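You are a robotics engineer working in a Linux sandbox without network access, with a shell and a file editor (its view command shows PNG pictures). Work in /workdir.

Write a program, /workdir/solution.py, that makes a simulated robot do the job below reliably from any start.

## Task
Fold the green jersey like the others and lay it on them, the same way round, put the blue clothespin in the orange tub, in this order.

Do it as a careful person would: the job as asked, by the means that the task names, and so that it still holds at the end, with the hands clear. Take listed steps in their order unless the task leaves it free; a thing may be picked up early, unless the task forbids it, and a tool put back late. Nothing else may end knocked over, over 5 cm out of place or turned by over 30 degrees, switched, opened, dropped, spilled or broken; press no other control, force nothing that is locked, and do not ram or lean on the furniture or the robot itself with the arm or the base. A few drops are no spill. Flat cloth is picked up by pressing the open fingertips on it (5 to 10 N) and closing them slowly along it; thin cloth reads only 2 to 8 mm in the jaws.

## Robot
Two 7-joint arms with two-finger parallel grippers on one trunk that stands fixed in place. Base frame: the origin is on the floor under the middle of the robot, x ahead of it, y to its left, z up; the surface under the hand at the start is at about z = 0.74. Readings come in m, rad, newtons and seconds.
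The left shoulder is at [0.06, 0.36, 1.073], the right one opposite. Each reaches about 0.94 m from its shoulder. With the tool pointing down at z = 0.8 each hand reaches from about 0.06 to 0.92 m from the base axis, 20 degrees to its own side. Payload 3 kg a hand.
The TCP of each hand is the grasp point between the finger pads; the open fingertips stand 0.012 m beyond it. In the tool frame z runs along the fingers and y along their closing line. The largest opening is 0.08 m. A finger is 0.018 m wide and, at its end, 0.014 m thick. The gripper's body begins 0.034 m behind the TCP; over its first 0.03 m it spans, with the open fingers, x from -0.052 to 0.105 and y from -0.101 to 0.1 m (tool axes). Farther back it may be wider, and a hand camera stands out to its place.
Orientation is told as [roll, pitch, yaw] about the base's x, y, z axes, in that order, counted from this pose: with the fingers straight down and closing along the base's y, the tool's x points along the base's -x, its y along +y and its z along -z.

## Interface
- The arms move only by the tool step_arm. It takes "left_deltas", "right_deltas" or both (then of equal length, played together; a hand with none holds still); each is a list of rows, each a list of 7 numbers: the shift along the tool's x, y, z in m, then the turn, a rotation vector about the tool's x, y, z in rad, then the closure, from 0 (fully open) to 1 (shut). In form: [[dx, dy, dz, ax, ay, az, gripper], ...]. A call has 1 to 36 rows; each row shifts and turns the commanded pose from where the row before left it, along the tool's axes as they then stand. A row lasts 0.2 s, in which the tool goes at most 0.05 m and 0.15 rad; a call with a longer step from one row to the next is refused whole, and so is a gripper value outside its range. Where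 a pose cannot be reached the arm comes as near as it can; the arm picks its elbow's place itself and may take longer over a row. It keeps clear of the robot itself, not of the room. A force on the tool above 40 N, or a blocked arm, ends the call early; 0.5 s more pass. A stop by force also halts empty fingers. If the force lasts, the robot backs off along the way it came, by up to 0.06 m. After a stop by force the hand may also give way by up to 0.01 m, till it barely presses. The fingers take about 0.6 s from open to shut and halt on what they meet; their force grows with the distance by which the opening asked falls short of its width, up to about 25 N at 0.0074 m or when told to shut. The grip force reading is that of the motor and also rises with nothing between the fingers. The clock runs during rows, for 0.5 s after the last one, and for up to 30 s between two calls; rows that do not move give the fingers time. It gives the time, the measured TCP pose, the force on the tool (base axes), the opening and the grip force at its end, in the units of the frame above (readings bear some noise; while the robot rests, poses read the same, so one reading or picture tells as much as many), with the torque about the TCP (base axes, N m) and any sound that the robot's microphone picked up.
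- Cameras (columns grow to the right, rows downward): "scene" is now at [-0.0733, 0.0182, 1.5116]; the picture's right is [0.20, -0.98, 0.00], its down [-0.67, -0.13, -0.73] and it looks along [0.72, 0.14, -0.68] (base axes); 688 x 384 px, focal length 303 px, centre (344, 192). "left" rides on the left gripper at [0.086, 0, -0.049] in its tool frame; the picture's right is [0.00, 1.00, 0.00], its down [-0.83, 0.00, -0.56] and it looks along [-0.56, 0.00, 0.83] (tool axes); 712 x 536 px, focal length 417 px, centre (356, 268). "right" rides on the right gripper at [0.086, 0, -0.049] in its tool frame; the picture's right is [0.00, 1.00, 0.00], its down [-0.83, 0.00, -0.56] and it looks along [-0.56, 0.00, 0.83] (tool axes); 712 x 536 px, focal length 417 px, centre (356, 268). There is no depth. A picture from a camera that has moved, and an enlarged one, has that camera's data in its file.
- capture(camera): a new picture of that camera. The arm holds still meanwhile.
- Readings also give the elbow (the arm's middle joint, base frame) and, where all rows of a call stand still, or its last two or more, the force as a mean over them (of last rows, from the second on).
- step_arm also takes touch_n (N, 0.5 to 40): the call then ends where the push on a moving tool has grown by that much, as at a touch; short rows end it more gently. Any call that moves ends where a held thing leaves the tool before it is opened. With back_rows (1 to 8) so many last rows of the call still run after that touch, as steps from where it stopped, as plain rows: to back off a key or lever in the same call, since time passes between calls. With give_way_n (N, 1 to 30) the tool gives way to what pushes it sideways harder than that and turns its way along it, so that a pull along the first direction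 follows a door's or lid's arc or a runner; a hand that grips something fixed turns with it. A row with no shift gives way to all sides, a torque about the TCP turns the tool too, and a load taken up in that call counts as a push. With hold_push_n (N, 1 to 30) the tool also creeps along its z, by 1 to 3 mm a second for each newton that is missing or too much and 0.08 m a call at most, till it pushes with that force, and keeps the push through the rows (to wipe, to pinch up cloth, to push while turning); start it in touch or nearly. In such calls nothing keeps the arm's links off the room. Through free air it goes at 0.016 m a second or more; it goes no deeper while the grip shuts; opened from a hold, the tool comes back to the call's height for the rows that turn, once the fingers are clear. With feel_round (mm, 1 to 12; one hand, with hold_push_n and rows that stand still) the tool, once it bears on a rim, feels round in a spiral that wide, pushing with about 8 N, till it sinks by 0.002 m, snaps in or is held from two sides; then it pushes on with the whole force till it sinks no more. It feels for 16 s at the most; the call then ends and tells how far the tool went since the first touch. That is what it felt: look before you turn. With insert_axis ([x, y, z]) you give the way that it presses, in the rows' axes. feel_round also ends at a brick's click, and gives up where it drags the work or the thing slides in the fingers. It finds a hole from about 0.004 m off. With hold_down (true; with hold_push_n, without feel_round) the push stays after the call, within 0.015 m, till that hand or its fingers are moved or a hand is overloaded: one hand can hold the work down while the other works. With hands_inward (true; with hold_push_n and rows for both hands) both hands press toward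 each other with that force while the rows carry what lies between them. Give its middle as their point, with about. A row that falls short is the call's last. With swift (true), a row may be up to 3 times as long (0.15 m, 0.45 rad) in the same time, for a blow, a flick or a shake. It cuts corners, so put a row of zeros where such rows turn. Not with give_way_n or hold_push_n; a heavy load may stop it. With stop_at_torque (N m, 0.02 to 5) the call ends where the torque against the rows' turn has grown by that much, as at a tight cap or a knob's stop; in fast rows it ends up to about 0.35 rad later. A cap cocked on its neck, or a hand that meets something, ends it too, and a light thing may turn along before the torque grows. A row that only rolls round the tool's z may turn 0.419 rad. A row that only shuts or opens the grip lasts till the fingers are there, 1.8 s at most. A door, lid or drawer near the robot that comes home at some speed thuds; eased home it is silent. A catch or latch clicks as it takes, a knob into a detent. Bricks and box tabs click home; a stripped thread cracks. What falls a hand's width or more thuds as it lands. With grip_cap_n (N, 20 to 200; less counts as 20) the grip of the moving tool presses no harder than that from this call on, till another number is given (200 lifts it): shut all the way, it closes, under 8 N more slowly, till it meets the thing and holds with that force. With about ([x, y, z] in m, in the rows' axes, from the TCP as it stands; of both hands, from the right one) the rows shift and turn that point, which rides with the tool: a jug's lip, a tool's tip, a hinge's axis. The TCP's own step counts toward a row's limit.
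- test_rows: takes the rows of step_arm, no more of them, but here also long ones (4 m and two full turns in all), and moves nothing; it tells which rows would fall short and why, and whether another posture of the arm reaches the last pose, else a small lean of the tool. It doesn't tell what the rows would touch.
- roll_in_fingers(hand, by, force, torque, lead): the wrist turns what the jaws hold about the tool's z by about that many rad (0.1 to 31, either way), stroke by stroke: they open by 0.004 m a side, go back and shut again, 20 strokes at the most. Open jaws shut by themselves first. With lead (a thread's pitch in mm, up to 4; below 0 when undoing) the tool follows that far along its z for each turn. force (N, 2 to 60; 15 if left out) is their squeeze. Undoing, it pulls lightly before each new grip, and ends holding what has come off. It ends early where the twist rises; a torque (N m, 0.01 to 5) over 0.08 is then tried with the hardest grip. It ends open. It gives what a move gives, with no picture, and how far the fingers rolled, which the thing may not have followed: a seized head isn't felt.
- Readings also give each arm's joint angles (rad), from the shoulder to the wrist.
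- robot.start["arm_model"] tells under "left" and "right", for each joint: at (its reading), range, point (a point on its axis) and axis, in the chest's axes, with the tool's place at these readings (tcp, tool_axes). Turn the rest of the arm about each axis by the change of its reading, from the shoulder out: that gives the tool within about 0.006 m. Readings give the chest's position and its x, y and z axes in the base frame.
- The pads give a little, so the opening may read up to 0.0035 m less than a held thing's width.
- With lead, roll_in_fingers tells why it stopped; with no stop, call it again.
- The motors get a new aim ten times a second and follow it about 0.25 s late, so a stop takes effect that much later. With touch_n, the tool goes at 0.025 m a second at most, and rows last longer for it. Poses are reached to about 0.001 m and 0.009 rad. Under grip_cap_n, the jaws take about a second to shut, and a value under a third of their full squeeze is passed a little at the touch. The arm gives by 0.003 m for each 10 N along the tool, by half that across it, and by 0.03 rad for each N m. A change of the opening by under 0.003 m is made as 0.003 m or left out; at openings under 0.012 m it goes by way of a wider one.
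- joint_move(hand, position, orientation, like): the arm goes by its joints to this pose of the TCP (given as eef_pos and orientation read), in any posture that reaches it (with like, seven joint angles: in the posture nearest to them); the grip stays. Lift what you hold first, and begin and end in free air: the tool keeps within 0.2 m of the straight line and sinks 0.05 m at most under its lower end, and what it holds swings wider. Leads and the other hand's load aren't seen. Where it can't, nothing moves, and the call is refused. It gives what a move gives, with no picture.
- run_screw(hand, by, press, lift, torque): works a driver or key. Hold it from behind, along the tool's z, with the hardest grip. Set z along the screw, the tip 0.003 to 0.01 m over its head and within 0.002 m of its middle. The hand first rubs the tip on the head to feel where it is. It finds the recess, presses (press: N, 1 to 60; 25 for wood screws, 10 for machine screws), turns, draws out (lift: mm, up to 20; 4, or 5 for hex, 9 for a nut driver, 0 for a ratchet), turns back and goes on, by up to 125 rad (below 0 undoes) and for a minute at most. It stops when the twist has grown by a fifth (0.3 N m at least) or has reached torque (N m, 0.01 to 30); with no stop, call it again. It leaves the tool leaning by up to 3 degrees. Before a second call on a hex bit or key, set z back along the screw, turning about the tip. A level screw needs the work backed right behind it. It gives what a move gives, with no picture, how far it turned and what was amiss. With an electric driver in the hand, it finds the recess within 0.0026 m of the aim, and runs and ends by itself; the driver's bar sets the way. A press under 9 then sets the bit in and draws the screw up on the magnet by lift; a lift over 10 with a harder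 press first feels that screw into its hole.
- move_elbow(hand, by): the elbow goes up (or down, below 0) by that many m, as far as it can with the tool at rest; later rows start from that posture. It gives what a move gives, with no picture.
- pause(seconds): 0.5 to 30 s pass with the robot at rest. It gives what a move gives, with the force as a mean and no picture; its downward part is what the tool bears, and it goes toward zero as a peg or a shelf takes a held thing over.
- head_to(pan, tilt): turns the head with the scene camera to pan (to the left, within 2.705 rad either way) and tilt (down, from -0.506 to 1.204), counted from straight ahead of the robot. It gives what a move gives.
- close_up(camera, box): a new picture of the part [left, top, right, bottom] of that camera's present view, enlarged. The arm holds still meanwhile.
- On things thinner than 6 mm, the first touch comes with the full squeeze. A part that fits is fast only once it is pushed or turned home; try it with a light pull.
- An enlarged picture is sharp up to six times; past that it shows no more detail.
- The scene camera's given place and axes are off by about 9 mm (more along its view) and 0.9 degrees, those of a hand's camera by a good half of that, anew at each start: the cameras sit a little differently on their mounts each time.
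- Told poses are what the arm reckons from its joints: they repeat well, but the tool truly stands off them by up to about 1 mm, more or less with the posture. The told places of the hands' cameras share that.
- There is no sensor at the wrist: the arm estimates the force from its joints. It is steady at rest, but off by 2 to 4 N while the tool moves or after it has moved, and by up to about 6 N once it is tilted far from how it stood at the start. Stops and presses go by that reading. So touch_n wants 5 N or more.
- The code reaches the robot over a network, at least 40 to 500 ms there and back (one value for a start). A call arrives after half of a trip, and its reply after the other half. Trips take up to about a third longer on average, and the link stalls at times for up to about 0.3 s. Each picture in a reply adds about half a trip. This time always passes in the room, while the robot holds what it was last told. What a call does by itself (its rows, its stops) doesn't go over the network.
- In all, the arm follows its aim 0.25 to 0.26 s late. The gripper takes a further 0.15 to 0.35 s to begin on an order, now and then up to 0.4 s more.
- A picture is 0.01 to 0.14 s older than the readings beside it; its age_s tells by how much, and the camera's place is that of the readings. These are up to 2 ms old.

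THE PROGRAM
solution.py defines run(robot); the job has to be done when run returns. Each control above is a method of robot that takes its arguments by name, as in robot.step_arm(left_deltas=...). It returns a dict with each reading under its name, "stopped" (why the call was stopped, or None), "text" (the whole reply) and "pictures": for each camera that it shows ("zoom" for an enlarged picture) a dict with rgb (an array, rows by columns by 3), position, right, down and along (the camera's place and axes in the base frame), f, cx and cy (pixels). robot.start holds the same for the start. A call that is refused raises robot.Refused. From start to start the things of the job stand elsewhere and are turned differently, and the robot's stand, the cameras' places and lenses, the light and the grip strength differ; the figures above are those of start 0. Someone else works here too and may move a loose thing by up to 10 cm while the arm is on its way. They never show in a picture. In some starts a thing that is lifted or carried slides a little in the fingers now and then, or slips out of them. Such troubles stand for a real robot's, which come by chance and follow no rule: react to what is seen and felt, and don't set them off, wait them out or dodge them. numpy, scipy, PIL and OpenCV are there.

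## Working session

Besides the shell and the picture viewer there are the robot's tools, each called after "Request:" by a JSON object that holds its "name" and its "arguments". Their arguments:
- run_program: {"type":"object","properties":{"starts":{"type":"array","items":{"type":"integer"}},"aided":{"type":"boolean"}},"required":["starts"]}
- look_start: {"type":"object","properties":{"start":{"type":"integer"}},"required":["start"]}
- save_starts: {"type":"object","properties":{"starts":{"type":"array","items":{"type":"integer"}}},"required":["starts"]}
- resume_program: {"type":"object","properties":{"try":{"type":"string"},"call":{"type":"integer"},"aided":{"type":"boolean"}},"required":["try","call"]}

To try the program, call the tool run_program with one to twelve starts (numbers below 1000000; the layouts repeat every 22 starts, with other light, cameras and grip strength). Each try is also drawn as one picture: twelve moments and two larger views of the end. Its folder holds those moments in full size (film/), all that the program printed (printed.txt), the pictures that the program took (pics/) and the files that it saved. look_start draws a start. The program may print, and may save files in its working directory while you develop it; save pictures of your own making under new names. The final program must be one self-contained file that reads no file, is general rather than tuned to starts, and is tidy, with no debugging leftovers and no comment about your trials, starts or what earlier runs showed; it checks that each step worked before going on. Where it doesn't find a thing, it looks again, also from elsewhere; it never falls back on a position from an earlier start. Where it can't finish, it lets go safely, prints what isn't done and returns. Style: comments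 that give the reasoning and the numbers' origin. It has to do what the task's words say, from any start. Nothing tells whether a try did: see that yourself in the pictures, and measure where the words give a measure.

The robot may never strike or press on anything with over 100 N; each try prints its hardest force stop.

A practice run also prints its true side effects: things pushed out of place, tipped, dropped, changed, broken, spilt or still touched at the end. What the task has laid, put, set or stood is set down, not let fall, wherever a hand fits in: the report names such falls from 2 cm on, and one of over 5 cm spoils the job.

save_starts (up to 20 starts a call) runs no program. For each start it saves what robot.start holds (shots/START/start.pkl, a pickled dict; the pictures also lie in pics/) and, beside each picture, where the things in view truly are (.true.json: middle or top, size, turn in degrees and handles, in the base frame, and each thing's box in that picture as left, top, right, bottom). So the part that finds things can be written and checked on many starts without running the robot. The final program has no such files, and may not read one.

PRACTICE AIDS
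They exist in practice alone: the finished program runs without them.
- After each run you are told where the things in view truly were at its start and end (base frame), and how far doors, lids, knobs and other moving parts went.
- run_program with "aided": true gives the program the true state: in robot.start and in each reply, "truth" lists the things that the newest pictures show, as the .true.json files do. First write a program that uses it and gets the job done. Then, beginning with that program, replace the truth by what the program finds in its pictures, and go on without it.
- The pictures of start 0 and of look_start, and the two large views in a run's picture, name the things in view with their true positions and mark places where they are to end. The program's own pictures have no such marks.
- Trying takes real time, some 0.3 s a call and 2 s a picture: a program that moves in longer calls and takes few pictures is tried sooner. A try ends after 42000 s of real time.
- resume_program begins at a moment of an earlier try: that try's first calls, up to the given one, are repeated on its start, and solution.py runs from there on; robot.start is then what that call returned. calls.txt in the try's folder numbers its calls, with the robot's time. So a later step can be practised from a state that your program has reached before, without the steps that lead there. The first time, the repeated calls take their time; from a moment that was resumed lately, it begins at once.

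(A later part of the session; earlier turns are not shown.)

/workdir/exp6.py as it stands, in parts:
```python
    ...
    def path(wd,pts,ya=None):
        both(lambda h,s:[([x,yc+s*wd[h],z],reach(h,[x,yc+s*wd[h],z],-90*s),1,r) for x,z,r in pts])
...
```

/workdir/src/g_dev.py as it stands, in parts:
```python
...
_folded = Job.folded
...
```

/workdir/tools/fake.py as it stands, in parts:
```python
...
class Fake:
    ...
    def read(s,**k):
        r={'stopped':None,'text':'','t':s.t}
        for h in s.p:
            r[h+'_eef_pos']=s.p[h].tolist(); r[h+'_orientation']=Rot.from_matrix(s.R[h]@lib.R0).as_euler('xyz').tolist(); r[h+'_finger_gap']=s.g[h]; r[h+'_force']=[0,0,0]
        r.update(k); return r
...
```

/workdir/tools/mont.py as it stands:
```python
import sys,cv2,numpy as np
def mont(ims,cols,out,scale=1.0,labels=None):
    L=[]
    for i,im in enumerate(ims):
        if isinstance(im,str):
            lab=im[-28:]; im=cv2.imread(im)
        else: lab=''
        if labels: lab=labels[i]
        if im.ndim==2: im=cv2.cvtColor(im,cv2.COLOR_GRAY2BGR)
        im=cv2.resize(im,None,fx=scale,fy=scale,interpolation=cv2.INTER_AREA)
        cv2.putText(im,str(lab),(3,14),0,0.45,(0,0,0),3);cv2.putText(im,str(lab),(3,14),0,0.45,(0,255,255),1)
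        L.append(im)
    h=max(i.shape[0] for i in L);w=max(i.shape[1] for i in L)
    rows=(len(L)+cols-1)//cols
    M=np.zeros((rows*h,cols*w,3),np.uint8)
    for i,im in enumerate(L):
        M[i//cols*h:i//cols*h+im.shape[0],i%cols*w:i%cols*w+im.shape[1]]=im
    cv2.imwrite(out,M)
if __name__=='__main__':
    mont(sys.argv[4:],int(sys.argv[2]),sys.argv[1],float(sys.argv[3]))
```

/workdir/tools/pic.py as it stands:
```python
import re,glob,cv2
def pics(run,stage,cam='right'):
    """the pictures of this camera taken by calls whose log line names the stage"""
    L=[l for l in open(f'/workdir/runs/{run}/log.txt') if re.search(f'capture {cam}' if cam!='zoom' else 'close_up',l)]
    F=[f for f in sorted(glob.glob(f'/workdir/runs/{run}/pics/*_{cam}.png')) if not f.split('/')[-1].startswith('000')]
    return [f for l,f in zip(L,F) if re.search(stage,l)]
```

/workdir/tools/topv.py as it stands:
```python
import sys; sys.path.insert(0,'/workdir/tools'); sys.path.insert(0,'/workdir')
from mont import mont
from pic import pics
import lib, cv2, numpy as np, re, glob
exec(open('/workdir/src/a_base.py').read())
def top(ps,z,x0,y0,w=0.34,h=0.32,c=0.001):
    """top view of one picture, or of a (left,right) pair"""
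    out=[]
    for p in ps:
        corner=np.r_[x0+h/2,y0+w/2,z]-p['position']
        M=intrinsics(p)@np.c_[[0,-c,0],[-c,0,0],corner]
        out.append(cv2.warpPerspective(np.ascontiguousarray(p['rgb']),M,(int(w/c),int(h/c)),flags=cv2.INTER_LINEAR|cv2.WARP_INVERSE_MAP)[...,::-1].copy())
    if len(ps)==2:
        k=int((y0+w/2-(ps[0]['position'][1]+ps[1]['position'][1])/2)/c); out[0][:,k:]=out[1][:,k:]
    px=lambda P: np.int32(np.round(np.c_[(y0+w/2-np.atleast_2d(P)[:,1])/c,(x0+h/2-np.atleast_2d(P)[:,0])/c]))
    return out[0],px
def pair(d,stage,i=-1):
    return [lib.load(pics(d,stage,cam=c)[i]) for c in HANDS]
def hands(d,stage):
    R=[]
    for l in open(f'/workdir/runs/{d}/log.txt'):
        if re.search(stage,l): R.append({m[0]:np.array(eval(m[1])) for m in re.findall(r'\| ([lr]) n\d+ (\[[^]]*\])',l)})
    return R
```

```bash
cd /workdir; cat > /tmp/v1.py <<'E'
exec(open('/workdir/tools/topv.py').read())
ims=[];lab=[]
for s in (314,315,319,321):
    d=f'019_start{s}'
    z=pics(d,'snap',cam='zoom')
    for k in z[1:]:
        im=cv2.imread(k); h,w=im.shape[:2]
        ims.append(cv2.resize(im[int(h*.42):int(h*.98),int(w*.28):int(w*.72)],(450,375),interpolation=cv2.INTER_CUBIC)); lab.append(f'{s}')
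    f=pics(d,'folded/look')
    im=cv2.imread(f[1]); ims.append(cv2.resize(im[:450,90:630],(450,375))); lab.append('laid')
    im=cv2.imread(pics(d,'_ret/look')[0]); ims.append(cv2.resize(im[:450,90:630],(450,375))); lab.append('back')
mont(ims,4,'/workdir/view/a.png',0.9,lab)
E
python3 /tmp/v1.py; for s in 310 314 315 319 321; do echo $s; grep "   J " runs/019_start$s/log.txt | tail -3 | cut -c1-220;  grep "lay_on_pile\|take_bundle/pinch" runs/019_start$s/log.txt | cut -c1-290; done
```

```text
310
   J {'own_corners': [[0.669, -0.095, 0.757], [0.565, -0.103, 0.756], [0.57, 0.041, 0.749], [0.695, 0.04, 0.749]], 'neck': [0.604, -0.074, 0.746], 'top_z': 0.782, 'lies_open': 0.29}
   J {'own_corners': [[0.703, -0.2, 0.798], [0.741, -0.307, 0.8], [0.604, -0.352, 0.789], [0.559, -0.227, 0.793]], 'neck': [0.717, -0.271, 0.79], 'top_z': 0.827, 'lies_open': 0.28}
   J {'own_corners': [[0.877, -0.353, 0.798], [0.848, -0.481, 0.788], [0.723, -0.44, 0.788], [0.739, -0.294, 0.795]], 'neck': [0.85, -0.451, 0.793], 'top_z': 0.827, 'lies_open': 0.3}
#97 lay_on_pile/take_bundle   real 9 t 250.0 | l n22 [0.6994, -0.0672, 0.9808] F[-1.3, 0.0, 0.7] gap 0.0651 q[0.3, 0.9, 0.4, 1.0, -0.3, 1.3, -2.4] | r n22 [0.5334, -0.324, 0.9294] F[-0.6, 1.2, 0.6] gap 0.0631 q[0.6, 0.0, -0.5, 2.5, 0.0, 0.7, 0.1]
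#98 lay_on_pile/take_bundle   real 3 t 252.3 | r n7 [0.5331, -0.0755, 0.8204] F[-0.3, 0.9, -3.2] gap 0.0631 q[1.3, 0.6, -0.7, 2.4, -0.3, -0.2, 1.0]
#99 take_bundle/pinch   real 196 t 261.3 | l n11 [0.702, -0.0673, 0.7603] F[-0.8, 0.6, 12.4] gap 0.0088 q[0.4, 1.2, 0.4, 1.0, -0.4, 1.0, -2.3] | r n11 [0.5342, -0.0728, 0.7619] F[3.4, 2.3, 9.9] gap 0.0094 q[1.2, 0.8, -0.6, 2.4, -0.2, -0.3, 1.0]
#100 lay_on_pile/through   real 153 t 267.7 | l n27 [0.4755, -0.2603, 1.0055] F[-1.1, -1.4, 0.8] gap 0.0081 q[0.8, 0.7, 0.3, 1.2, -0.2, 1.2, -0.1] | r n27 [0.539, -0.413, 1.009] F[0.4, 1.5, -1.3] gap 0.0082 q[1.4, -0.8, -1.4, 2.2, -0.6, 1.2, -1.6]
#103 lay_on_pile/through   real 110 t 274.4 | l n18 [0.6518, -0.1872, 0.8122] F[-1.9, -0.6, 0.5] gap 0.0081 q[0.6, 1.1, 0.2, 1.2, -0.2, 0.7, -0.3] | r n18 [0.7141, -0.3419, 0.8145] F[-1.4, -0.6, 0.7] gap 0.0082 q[2.3, -1.1, -2.1, 1.6, -0.8, 1.0, -1.6]
#104 lay_on_pile/release   real 147 t 281.2 | l n5 [0.698, -0.1683, 0.872] F[-1.5, 0.2, 0.8] gap 0.04 q[0.6, 1.1, 0.2, 1.0, -0.2, 0.9, -0.4] | r n5 [0.7626, -0.3198, 0.8781] F[-1.9, 1.0, -0.4] gap 0.0402 q[2.4, -1.1, -2.1, 1.4, -0.7, 1.2, -1.6]
#105 lay_on_pile/rest   real 8 t 285.3 | l n16 [0.5517, 0.4013, 1.1686] F[-0.6, -1.5, -0.2] gap 0.0797 q[0.0, -0.2, -0.1, 2.1, -0.0, 1.3, -0.1]
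#108 lay_on_pile/wipe   real 29 t 292.2 | r n20 [0.738, -0.2425, 0.8731] F[-0.7, 1.0, -1.5] gap 0.08 q[2.6, -0.9, -2.2, 1.6, -0.8, 1.1, 0.2]
314
   J {'own_corners': [[0.703, -0.08, 0.751], [0.593, -0.089, 0.754], [0.546, 0.066, 0.751], [0.656, -0.039, 0.745]], 'neck': [0.629, -0.03, 0.78], 'top_z': 0.797, 'lies_open': 0.27}
   J {'own_corners': [[0.704, -0.21, 0.784], [0.742, -0.322, 0.79], [0.622, -0.393, 0.791], [0.685, -0.264, 0.797]], 'neck': [0.739, -0.269, 0.786], 'top_z': 0.828, 'lies_open': 0.27}
   J {'own_corners': [[0.833, -0.473, 0.784], [0.812, -0.59, 0.79], [0.673, -0.593, 0.791], [0.79, -0.511, 0.797]], 'neck': [0.834, -0.541, 0.783], 'top_z': 0.827, 'lies_open': 0.26}
#97 lay_on_pile/take_bundle   real 9 t 280.5 | l n22 [0.7245, -0.0429, 0.9793] F[-0.2, 0.5, 1.4] gap 0.0639 q[0.4, 0.9, 0.3, 1.0, -0.3, 1.2, -2.4] | r n22 [0.5626, -0.3032, 0.9292] F[1.9, -0.4, -0.1] gap 0.0636 q[0.6, 0.1, -0.5, 2.4, 0.1, 0.7, 0.1]
#98 lay_on_pile/take_bundle   real 4 t 282.9 | r n7 [0.5613, -0.0526, 0.82] F[0.3, -0.6, -1.1] gap 0.0636 q[1.2, 0.6, -0.6, 2.3, 0.0, -0.1, 0.7]
#99 take_bundle/pinch   real 242 t 292.9 | l n11 [0.7272, -0.0441, 0.7598] F[0.0, 0.4, 9.5] gap 0.0088 q[0.4, 1.2, 0.3, 1.0, -0.3, 0.9, -2.4] | r n11 [0.564, -0.051, 0.7616] F[1.3, 0.5, 12.7] gap 0.0071 q[1.1, 0.8, -0.5, 2.3, 0.1, -0.2, 0.7]
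#100 lay_on_pile/through   real 161 t 300.0 | l n27 [0.488, -0.2599, 0.9894] F[1.1, -1.5, -1.4] gap 0.0083 q[0.9, 0.8, 0.1, 1.2, -0.1, 1.2, -0.2] | r n27 [0.5488, -0.4087, 0.9912] F[1.0, -0.2, -2.7] gap 0.0065 q[1.4, -0.4, -1.5, 2.3, -0.3, 1.0, -1.9]
#103 lay_on_pile/through   real 120 t 307.8 | l n18 [0.6466, -0.2003, 0.8147] F[1.4, -1.4, 2.2] gap 0.0082 q[0.7, 1.1, 0.1, 1.2, -0.1, 0.6, -0.4] | r n18 [0.7067, -0.3493, 0.8159] F[0.0, -1.1, -0.7] gap 0.0065 q[2.4, -1.0, -2.3, 1.7, -0.6, 0.9, -1.7]
#104 lay_on_pile/release   real 102 t 314.8 | l n5 [0.6945, -0.1807, 0.8779] F[0.0, -1.2, 0.3] gap 0.0401 q[0.6, 1.0, 0.1, 1.0, -0.1, 0.8, -0.5] | r n5 [0.7543, -0.3291, 0.8804] F[0.8, -1.7, -1.2] gap 0.0405 q[2.5, -1.0, -2.3, 1.5, -0.5, 1.1, -1.7]
#105 lay_on_pile/rest   real 8 t 319.0 | l n15 [0.5514, 0.4029, 1.1729] F[1.5, -1.2, -0.6] gap 0.0801 q[0.2, -0.2, -0.2, 2.0, -0.1, 1.3, -0.0]
#108 lay_on_pile/wipe   real 20 t 326.1 | r n20 [0.7384, -0.252, 0.875] F[1.1, -0.1, -0.6] gap 0.0801 q[2.6, -0.9, -2.2, 1.6, -0.8, 1.1, 0.2]
315
   J {'own_corners': [[0.679, -0.072, 0.755], [0.597, -0.082, 0.751], [0.558, 0.06, 0.751], [0.61, -0.008, 0.758]], 'neck': [0.639, -0.089, 0.744], 'top_z': 0.779, 'lies_open': 0.27}
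   J {'own_corners': [[0.686, -0.236, 0.796], [0.723, -0.301, 0.787], [0.629, -0.398, 0.79], [0.652, -0.317, 0.802]], 'neck': [0.726, -0.257, 0.783], 'top_z': 0.815, 'lies_open': 0.27}
   J {'own_corners': [[0.774, -0.467, 0.796], [0.797, -0.538, 0.787], [0.687, -0.615, 0.789], [0.724, -0.541, 0.801]], 'neck': [0.809, -0.495, 0.783], 'top_z': 0.814, 'lies_open': 0.27}
#112 lay_on_pile/take_bundle   real 9 t 252.5 | l n22 [0.7287, -0.0614, 0.9841] F[0.8, -0.1, 1.1] gap 0.0645 q[0.2, 1.0, 0.8, 1.0, -0.7, 1.3, -2.3] | r n22 [0.5715, -0.3068, 0.9306] F[0.3, 2.0, 0.9] gap 0.0637 q[0.7, 0.1, -0.6, 2.3, 0.1, 0.7, 0.0]
#113 lay_on_pile/take_bundle   real 4 t 255.3 | r n7 [0.5709, -0.058, 0.8215] F[1.7, 0.6, -0.5] gap 0.0637 q[1.2, 0.6, -0.6, 2.3, 0.1, -0.1, 0.7]
#114 take_bundle/pinch   real 131 t 260.6 | l n11 [0.7301, -0.0617, 0.7612] F[-0.7, 1.8, 6.5] gap 0.0073 q[0.2, 1.3, 0.7, 1.0, -0.9, 1.0, -2.3] | r n11 [0.5727, -0.0543, 0.7617] F[1.1, 4.1, 14.7] gap 0.0092 q[1.1, 0.8, -0.5, 2.2, 0.1, -0.2, 0.8]
#115 lay_on_pile/through   real 184 t 266.7 | l n27 [0.4827, -0.2786, 0.996] F[0.2, 0.6, 1.6] gap 0.0065 q[0.7, 0.9, 0.6, 1.0, -0.5, 1.3, 0.0] | r n27 [0.5418, -0.4116, 0.9948] F[-0.9, 2.7, 0.7] gap 0.0078 q[1.4, -0.4, -1.5, 2.3, -0.2, 1.1, -1.9]
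#118 lay_on_pile/through   real 121 t 272.9 | l n18 [0.639, -0.2057, 0.8172] F[-0.1, 0.9, 0.4] gap 0.0065 q[0.5, 1.2, 0.5, 1.1, -0.6, 0.8, -0.1] | r n18 [0.6992, -0.339, 0.8157] F[-1.8, 0.6, 3.1] gap 0.0078 q[2.4, -1.0, -2.3, 1.7, -0.6, 0.9, -1.7]
#119 lay_on_pile/release   real 44 t 275.1 | l n5 [0.6888, -0.1875, 0.8831] F[0.0, 0.0, 1.3] gap 0.0394 q[0.5, 1.2, 0.5, 0.8, -0.5, 1.0, -0.2] | r n5 [0.7444, -0.3141, 0.8806] F[2.2, 1.8, 2.0] gap 0.04 q[2.5, -1.0, -2.2, 1.5, -0.5, 1.1, -1.7]
#120 lay_on_pile/rest   real 10 t 279.6 | l n15 [0.5527, 0.3968, 1.1747] F[-0.9, -0.8, 1.9] gap 0.0794 q[-0.5, -0.2, 0.4, 2.0, 0.1, 1.3, -0.1]
#123 lay_on_pile/wipe   real 30 t 286.5 | r n20 [0.727, -0.2402, 0.874] F[-0.8, -1.8, 0.1] gap 0.0799 q[2.6, -0.9, -2.2, 1.6, -0.8, 1.0, 0.2]
319
   J {'own_corners': [[0.674, -0.084, 0.755], [0.578, -0.088, 0.75], [0.564, 0.052, 0.749], [0.71, 0.018, 0.749]], 'neck': [0.62, -0.081, 0.747], 'top_z': 0.78, 'lies_open': 0.28}
   J {'own_corners': [[0.7, -0.193, 0.789], [0.741, -0.284, 0.786], [0.629, -0.342, 0.791], [0.587, -0.196, 0.792]], 'neck': [0.722, -0.239, 0.783], 'top_z': 0.816, 'lies_open': 0.27}
   J {'own_corners': [[0.952, -0.334, 0.789], [0.932, -0.431, 0.786], [0.807, -0.413, 0.791], [0.859, -0.27, 0.792]], 'neck': [0.944, -0.384, 0.783], 'top_z': 0.815, 'lies_open': 0.27}
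#95 lay_on_pile/take_bundle   real 8 t 213.8 | l n22 [0.7036, -0.0593, 0.9789] F[0.8, -0.7, 0.3] gap 0.0646 q[0.3, 0.9, 0.4, 1.0, -0.3, 1.3, -2.4] | r n22 [0.5387, -0.3155, 0.9294] F[-0.5, -0.6, 0.7] gap 0.065 q[0.5, 0.0, -0.4, 2.4, 0.0, 0.7, 0.1]
#96 lay_on_pile/take_bundle   real 6 t 216.8 | r n7 [0.5397, -0.0651, 0.8199] F[-1.3, -1.2, 1.0] gap 0.065 q[1.3, 0.6, -0.7, 2.4, -0.4, -0.1, 1.1]
#97 take_bundle/pinch   real 214 t 225.8 | l n11 [0.7065, -0.0611, 0.7599] F[0.4, 0.5, 10.8] gap 0.0083 q[0.4, 1.2, 0.3, 1.0, -0.4, 1.0, -2.4] | r n11 [0.5387, -0.0629, 0.762] F[-1.7, 0.7, 15.8] gap 0.0088 q[1.2, 0.8, -0.7, 2.3, -0.3, -0.3, 1.1]
#98 lay_on_pile/through   real 188 t 232.8 | l n27 [0.4753, -0.2494, 1.0077] F[0.9, -1.0, 0.0] gap 0.0075 q[0.8, 0.7, 0.3, 1.3, -0.2, 1.2, -0.1] | r n27 [0.5338, -0.4014, 1.0107] F[-0.8, 0.7, 0.1] gap 0.0077 q[1.4, -0.6, -1.4, 2.3, -0.4, 1.1, -1.7]
#101 lay_on_pile/through   real 120 t 238.8 | l n18 [0.6505, -0.1814, 0.8121] F[1.0, -1.4, 1.3] gap 0.0074 q[0.6, 1.1, 0.2, 1.2, -0.2, 0.7, -0.3] | r n18 [0.7098, -0.3315, 0.8144] F[-2.8, -0.9, 3.0] gap 0.0078 q[2.4, -1.0, -2.2, 1.7, -0.7, 1.0, -1.6]
#102 lay_on_pile/release   real 61 t 241.7 | l n5 [0.6969, -0.1619, 0.8709] F[2.0, -0.7, -0.4] gap 0.0404 q[0.6, 1.1, 0.2, 1.0, -0.2, 0.9, -0.4] | r n5 [0.7563, -0.3104, 0.8769] F[0.3, 0.5, -0.3] gap 0.0398 q[2.5, -1.0, -2.2, 1.5, -0.6, 1.1, -1.6]
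#103 lay_on_pile/rest   real 6 t 245.6 | l n16 [0.5481, 0.3999, 1.1675] F[0.7, -1.7, -0.9] gap 0.0798 q[0.0, -0.2, -0.1, 2.1, -0.0, 1.3, -0.1]
#106 lay_on_pile/wipe   real 34 t 251.8 | r n20 [0.734, -0.2347, 0.8719] F[-0.5, -1.1, 0.3] gap 0.0798 q[2.6, -0.9, -2.2, 1.6, -0.8, 1.0, 0.3]
321
   J {'own_corners': [[0.653, -0.065, 0.747], [0.543, -0.075, 0.758], [0.64, 0.008, 0.756], [0.545, 0.003, 0.754]], 'neck': [0.579, -0.065, 0.752], 'top_z': 0.792, 'lies_open': 0.28}
   J {'own_corners': [[0.688, -0.21, 0.783], [0.739, -0.316, 0.787], [0.615, -0.258, 0.798], [0.659, -0.342, 0.793]], 'neck': [0.731, -0.265, 0.783], 'top_z': 0.817, 'lies_open': 0.28}
   J {'own_corners': [[0.945, -0.721, 0.783], [0.907, -0.834, 0.788], [0.859, -0.706, 0.798], [0.83, -0.796, 0.792]], 'neck': [0.937, -0.792, 0.783], 'top_z': 0.816, 'lies_open': 0.27}
#141 lay_on_pile/take_bundle   real 10 t 331.2 | l n22 [0.6912, -0.0394, 0.9819] F[-2.0, -1.6, 2.3] gap 0.0638 q[0.4, 0.8, 0.3, 1.2, -0.2, 1.2, -2.4] | r n22 [0.5312, -0.301, 0.9296] F[0.3, -1.3, 0.0] gap 0.0629 q[0.4, 0.0, -0.3, 2.5, 0.0, 0.7, 0.1]
#142 lay_on_pile/take_bundle   real 5 t 333.6 | r n7 [0.5306, -0.051, 0.8202] F[-0.9, -1.2, 1.3] gap 0.0629 q[1.3, 0.6, -0.8, 2.4, -0.7, -0.1, 1.4]
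#143 take_bundle/pinch   real 219 t 342.3 | l n11 [0.6924, -0.0404, 0.7594] F[-2.4, -1.5, 13.6] gap 0.0088 q[0.4, 1.1, 0.2, 1.2, -0.3, 0.9, -2.4] | r n11 [0.5323, -0.0487, 0.762] F[1.7, 1.3, 17.4] gap 0.0084 q[1.3, 0.8, -0.8, 2.3, -0.6, -0.3, 1.4]
#144 lay_on_pile/through   real 162 t 348.4 | l n27 [0.4896, -0.2468, 0.9903] F[1.7, -1.6, 2.7] gap 0.0075 q[0.9, 0.7, 0.1, 1.2, -0.1, 1.2, -0.3] | r n27 [0.5512, -0.4048, 0.9946] F[1.1, 1.4, -0.6] gap 0.0077 q[0.9, 0.0, -1.1, 2.2, 0.3, 1.1, -2.3] !! None ['left hand out of reach, approach
#147 lay_on_pile/through   real 119 t 355.9 | l n18 [0.6382, -0.192, 0.8123] F[0.5, 0.0, 1.1] gap 0.0073 q[0.7, 1.0, 0.0, 1.2, -0.1, 0.7, -0.3] | r n18 [0.7073, -0.3375, 0.8115] F[-1.5, -1.2, 2.3] gap 0.0077 q[0.1, 0.7, -0.1, 1.7, 0.4, 0.9, -2.3]
#148 lay_on_pile/release   real 105 t 362.5 | l n5 [0.684, -0.1722, 0.8715] F[-1.8, -0.3, 0.9] gap 0.0403 q[0.7, 1.0, 0.1, 1.0, -0.1, 0.9, -0.4] | r n5 [0.7535, -0.3171, 0.8699] F[-0.4, -0.1, -2.2] gap 0.0396 q[0.1, 0.7, -0.1, 1.5, 0.3, 1.0, -2.2]
#149 lay_on_pile/rest   real 9 t 366.6 | l n16 [0.5493, 0.4002, 1.1707] F[0.1, 1.1, 1.7] gap 0.0801 q[0.3, -0.2, -0.3, 2.1, -0.1, 1.3, -0.0]
#152 lay_on_pile/wipe   real 19 t 373.1 | r n20 [0.7307, -0.2399, 0.8704] F[1.2, -0.6, 0.3] gap 0.0796 q[0.5, 0.7, -0.4, 1.7, 0.4, 0.9, -0.5]
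```

View /workdir/view/a.png

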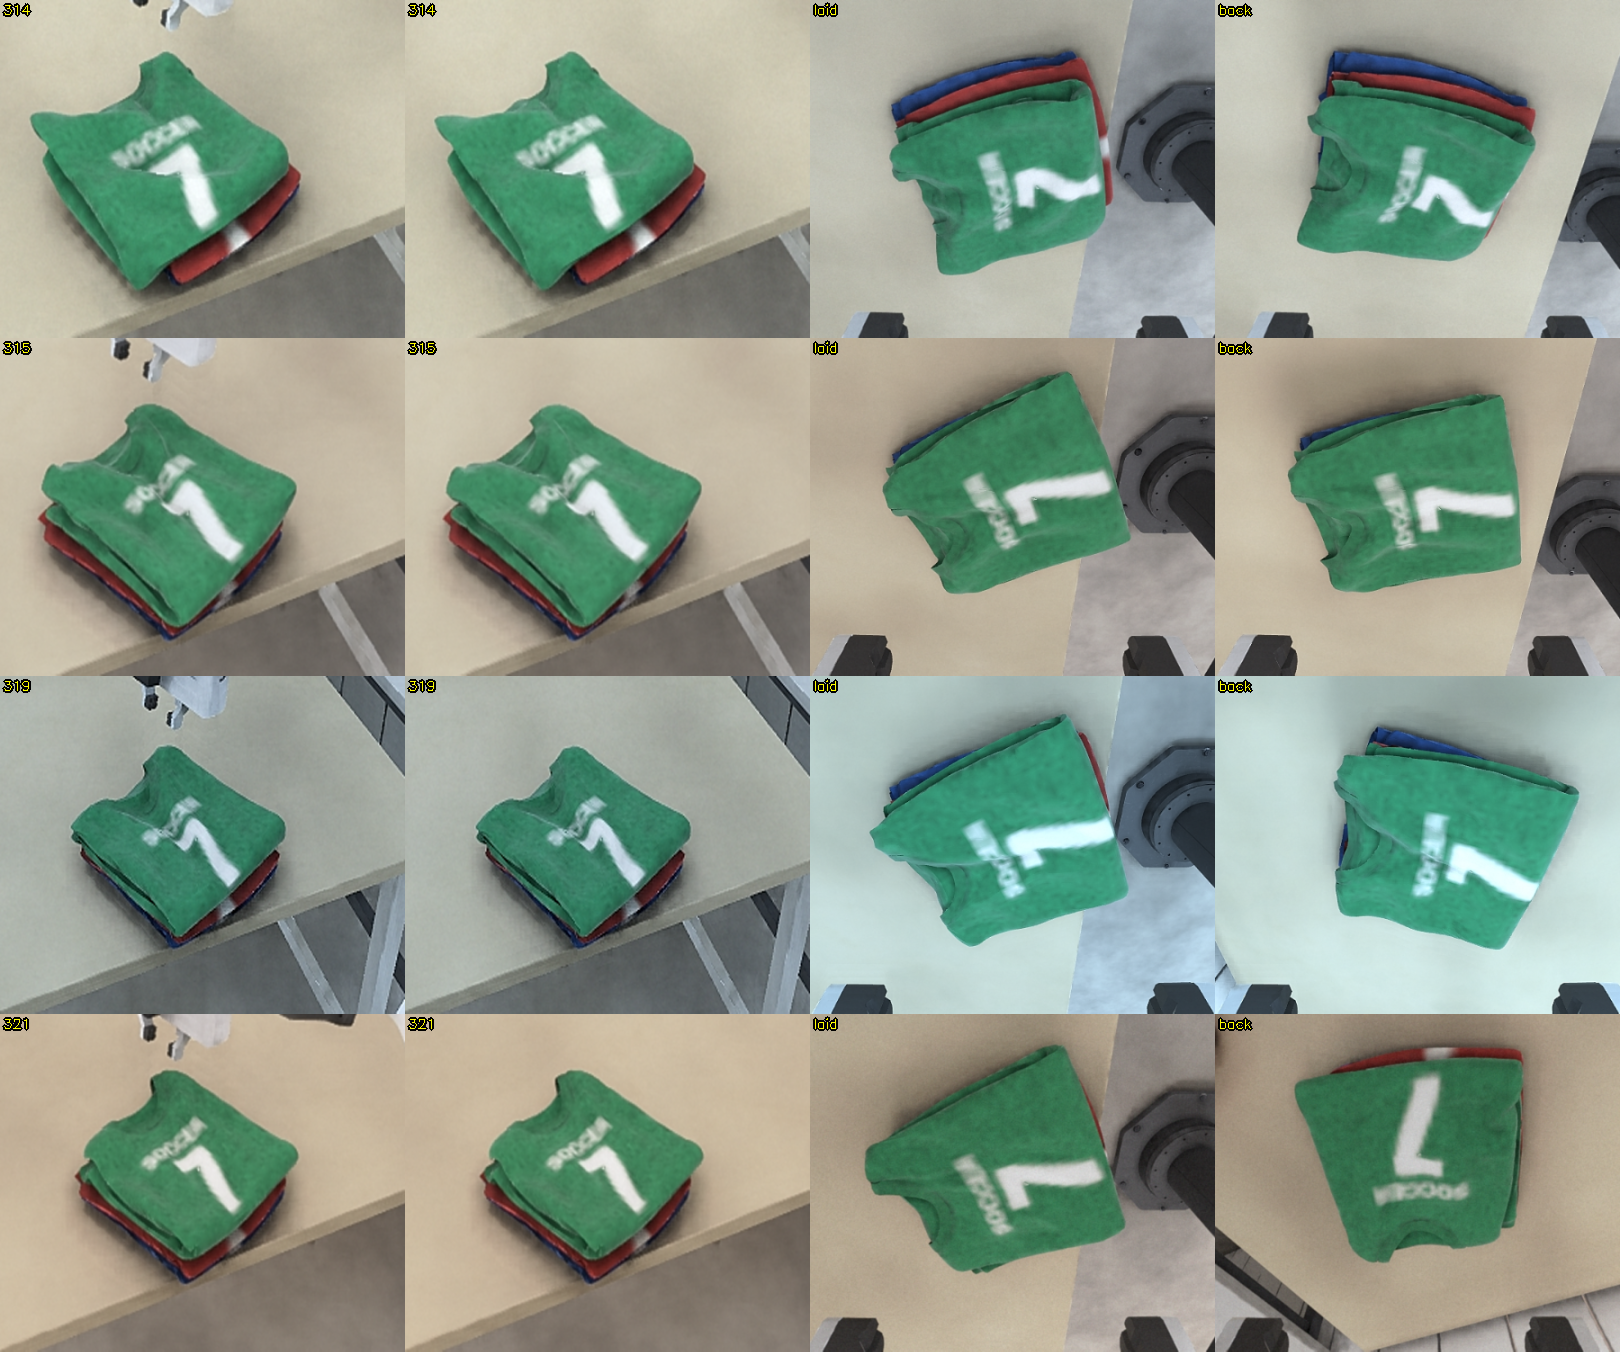

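View /workdir/runs/019_start322/film.png

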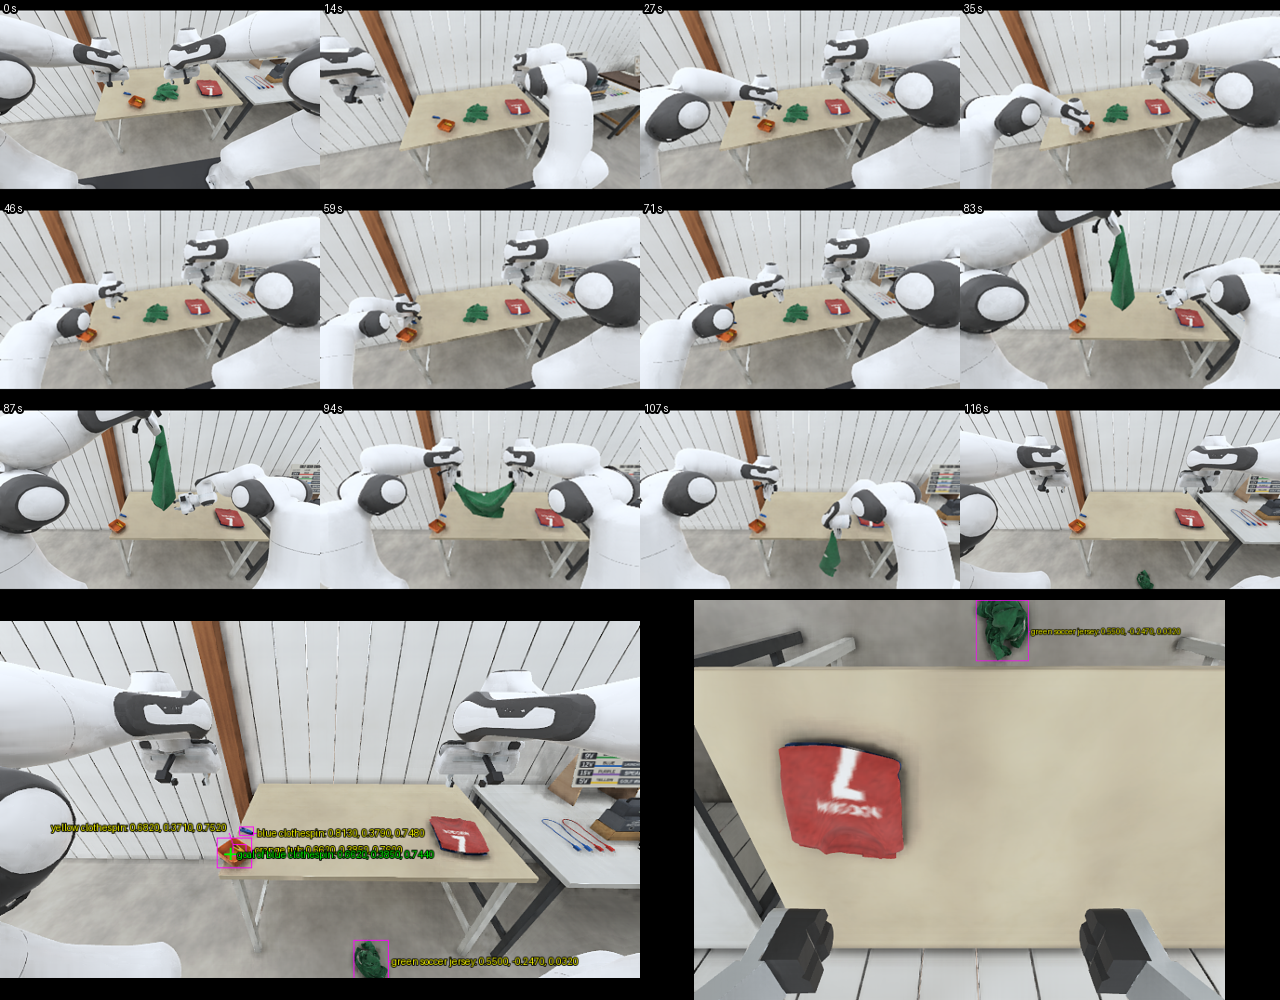

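```bash
cd /workdir; for r in 019 015 014; do for d in runs/${r}_start*; do echo -n "$d "; grep -h "spread/pinch" $d/log.txt | head -1 | sed 's/F\[[^]]*\]//g' | cut -c30-150 | tr '\n' ' '; grep -h -A2 "spread capture left" $d/log.txt | grep match | head -1; echo; done; done | grep -v '^$'; python3 - <<'E'
import sys,glob; sys.path.insert(0,'/workdir/tools')
from mont import mont
fs=sorted(glob.glob('/workdir/runs/019_start*/top*_spread.png'))
mont(fs,6,'/workdir/view/a.png',0.9,[f.split('/')[-2][-3:] for f in fs])
fs=sorted(glob.glob('/workdir/runs/019_start*/top*_flat_jersey.png'))+sorted(glob.glob('/workdir/runs/019_start*/top*_fold_near_side.png'))+sorted(glob.glob('/workdir/runs/019_start*/top*_strip.png'))+[sorted(glob.glob(d+'/top*_folded.png'))[0] for d in sorted(glob.glob('/workdir/runs/019_start*')) if glob.glob(d+'/top*_folded.png')]
mont(fs,7,'/workdir/view/b.png',0.8,[f.split('/')[-2][-3:] for f in fs])
E
```

```text
runs/019_start308  103.0 | l n15 [0.735, 0.1078, 0.7549]  gap 0.0043 q[0.2, 1.0, 0.2, 1.4, -0.2, 0.8, -1.9]    match (F(0.322,-0.048 43.7), np.float64(1.0))
runs/019_start309  99.4 | l n15 [0.7329, 0.107, 0.7543]  gap 0.0043 q[0.2, 1.0, 0.2, 1.4, -0.3, 0.8, -1.9]    match (F(0.324,-0.057 45.0), np.float64(0.9212598425196851))
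runs/019_start310  116.9 | l n15 [0.7466, -0.0234, 0.7559]  gap 0.0046 q[0.4, 1.2, 0.2, 0.9, -0.4, 1.0, -1.6]    match (F(0.338,-0.188 45.0), np.float64(1.0))
runs/019_start312  94.7 | l n15 [0.7462, -0.0177, 0.7548]  gap 0.0041 q[0.5, 1.2, 0.0, 1.0, -0.2, 0.9, -1.8]    match (F(0.336,-0.177 44.3), np.float64(0.9763779527559056))
runs/019_start314  129.1 | l n20 [0.7466, -0.0743, 0.7557]  gap 0.0041 q[0.4, 1.3, 0.3, 0.9, -0.5, 0.8, -2.7]    match (F(0.332,-0.223 42.9), np.float64(1.0))
runs/019_start315  105.1 | l n17 [0.7562, -0.0283, 0.7558]  gap 0.0035 q[0.2, 1.3, 0.6, 0.9, -0.8, 1.0, -2.1]    match (F(0.343,-0.178 43.2), np.float64(1.0))
runs/019_start318  119.2 | l n17 [0.7535, -0.0593, 0.7562]  gap 0.0042 q[0.4, 1.3, 0.4, 0.9, -0.7, 0.9, -2.0]    match (F(0.341,-0.211 43.5), np.float64(1.0))
runs/019_start319  93.7 | l n15 [0.7501, -0.0238, 0.7562]  gap 0.0026 q[0.4, 1.2, 0.2, 1.0, -0.5, 0.9, -1.7]    match (F(0.329,-0.155 40.7), np.float64(1.0))
runs/019_start321  204.3 | l n22 [0.7687, -0.0746, 0.7567]  gap 0.0026 q[0.4, 1.3, 0.3, 0.9, -0.4, 0.6, -3.0]    match (F(0.364,-0.252 47.0), np.float64(1.0))
runs/019_start322    match (F(0.031,-0.227 20.0), np.float64(0.0))
runs/019_start324  107.7 | l n17 [0.7561, -0.0409, 0.7563]  gap 0.0047 q[0.4, 1.3, 0.3, 0.9, -0.6, 0.9, -2.1]    match (F(0.341,-0.188 42.9), np.float64(1.0))
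runs/019_start328    match (F(0.009,-0.281 20.0), np.float64(0.0))
runs/015_start103  93.6 | l n17 [0.7556, -0.046, 0.7572]  gap 0.0047 q[0.4, 1.2, 0.2, 1.0, -0.5, 0.8, -2.2]    match (F(0.330,-0.175 40.1), np.float64(0.968503937007874))
runs/015_start104  103.5 | l n16 [0.7685, -0.0115, 0.7563]  gap 0.0038 q[0.3, 1.2, 0.3, 1.0, -0.6, 0.9, -2.1]    match (F(0.365,-0.189 46.9), np.float64(1.0))
runs/015_start105  116.0 | l n15 [0.7479, 0.0501, 0.7536]  gap 0.0031 q[0.0, 1.2, 0.7, 1.1, -0.8, 1.0, -1.6]    match (F(0.338,-0.109 44.6), np.float64(0.984251968503937))
runs/015_start106  109.0 | l n17 [0.7498, -0.0631, 0.7561]  gap 0.0046 q[0.5, 1.2, 0.2, 1.0, -0.5, 0.8, -2.1]    match (F(0.334,-0.204 41.9), np.float64(1.0))
runs/015_start293  117.2 | l n16 [0.7578, -0.019, 0.756]  gap 0.0041 q[0.2, 1.3, 0.6, 0.9, -0.8, 1.0, -2.1]    match (F(0.352,-0.195 46.4), np.float64(1.0))
runs/015_start89  104.3 | l n15 [0.7622, 0.0983, 0.7548]  gap 0.0041 q[0.2, 1.1, 0.2, 1.2, -0.2, 0.9, -1.9]    match (F(0.350,-0.059 43.7), np.float64(1.0))
runs/015_start90  93.0 | l n17 [0.7712, -0.0108, 0.7563]  gap 0.0044 q[0.4, 1.2, 0.2, 1.0, -0.5, 0.8, -2.2]    match (F(0.356,-0.172 44.4), np.float64(1.0))
runs/015_start93  92.1 | l n15 [0.7665, -0.0064, 0.7562]  gap 0.0043 q[0.4, 1.2, 0.2, 0.9, -0.6, 0.9, -1.7]    match (F(0.338,-0.129 38.9), np.float64(0.9763779527559056))
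runs/015_start94  106.7 | l n20 [0.7694, -0.057, 0.7563]  gap 0.004 q[0.4, 1.3, 0.2, 0.9, -0.3, 0.7, -2.7]    match (F(0.357,-0.216 44.2), np.float64(1.0))
runs/015_start96  111.8 | l n17 [0.743, -0.0704, 0.7558]  gap 0.005 q[0.4, 1.2, 0.3, 1.0, -0.6, 0.8, -2.1]    match (F(0.327,-0.210 41.5), np.float64(1.0))
runs/015_start97  97.5 | l n15 [0.7582, -0.0063, 0.7568]  gap 0.0053 q[0.2, 1.3, 0.6, 0.9, -0.8, 1.0, -1.6]    match (F(0.336,-0.141 40.6), np.float64(0.9606299212598425))
runs/015_start99  105.0 | l n15 [0.7549, 0.0152, 0.7547]  gap 0.003 q[0.3, 1.2, 0.2, 1.0, -0.2, 1.0, -1.8]    match (F(0.339,-0.131 42.4), np.float64(1.0))
runs/014_start271  111.8 | l n15 [0.7443, -0.0191, 0.7548]  gap 0.0043 q[0.2, 1.3, 0.5, 0.9, -0.6, 1.0, -1.6]    match (F(0.334,-0.179 44.4), np.float64(0.9606299212598425))
runs/014_start66  97.4 | l n15 [0.7623, 0.1053, 0.7544]  gap 0.0031 q[0.3, 1.1, 0.1, 1.2, -0.2, 0.8, -2.0]    match (F(0.351,-0.049 43.5), np.float64(1.0))
runs/014_start68  96.5 | l n17 [0.7525, -0.0424, 0.7561]  gap 0.0043 q[0.4, 1.2, 0.2, 0.9, -0.4, 0.9, -2.2]    match (F(0.336,-0.185 41.9), np.float64(1.0))
runs/014_start69  105.2 | l n17 [0.751, -0.0318, 0.7554]  gap 0.0048 q[0.5, 1.2, 0.0, 0.9, -0.2, 0.9, -2.3]    match (F(0.334,-0.177 42.3), np.float64(1.0))
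runs/014_start70  86.5 | l n15 [0.7461, -0.0259, 0.7558]  gap 0.0033 q[0.5, 1.2, 0.0, 0.9, -0.2, 0.9, -1.8]    match (F(0.329,-0.165 41.3), np.float64(1.0))
runs/014_start72  96.2 | l n21 [0.7579, -0.064, 0.7562]  gap 0.0032 q[0.4, 1.2, 0.3, 1.0, -0.5, 0.7, -2.7]    match (F(0.341,-0.208 42.1), np.float64(1.0))
runs/014_start74  97.5 | l n17 [0.743, -0.0518, 0.7555]  gap 0.0045 q[0.4, 1.3, 0.4, 0.9, -0.6, 0.9, -2.1]    match (F(0.334,-0.212 44.5), np.float64(1.0))
runs/014_start75  103.5 | l n16 [0.7608, -0.0131, 0.7552]  gap 0.0053 q[0.2, 1.3, 0.6, 0.9, -0.8, 1.0, -2.1]    match (F(0.353,-0.186 46.1), np.float64(1.0))
runs/014_start82  100.7 | l n17 [0.7551, -0.0336, 0.7562]  gap 0.0049 q[0.4, 1.2, 0.3, 0.9, -0.5, 0.9, -2.2]    match (F(0.340,-0.181 43.0), np.float64(1.0))
runs/014_start83  109.5 | l n15 [0.7689, 0.0716, 0.7546]  gap 0.0046 q[0.3, 1.1, 0.2, 1.1, -0.2, 0.9, -2.0]    match (F(0.347,-0.063 40.8), np.float64(0.9606299212598425))
runs/014_start84  94.6 | l n17 [0.7553, -0.0397, 0.7567]  gap 0.0048 q[0.4, 1.2, 0.2, 1.0, -0.5, 0.8, -2.2]    match (F(0.335,-0.185 42.3), np.float64(0.968503937007874))
runs/014_start85  97.8 | l n17 [0.757, -0.0222, 0.7566]  gap 0.0035 q[0.2, 1.3, 0.5, 1.0, -0.8, 0.9, -2.1]    match (F(0.343,-0.174 43.2), np.float64(1.0))
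```

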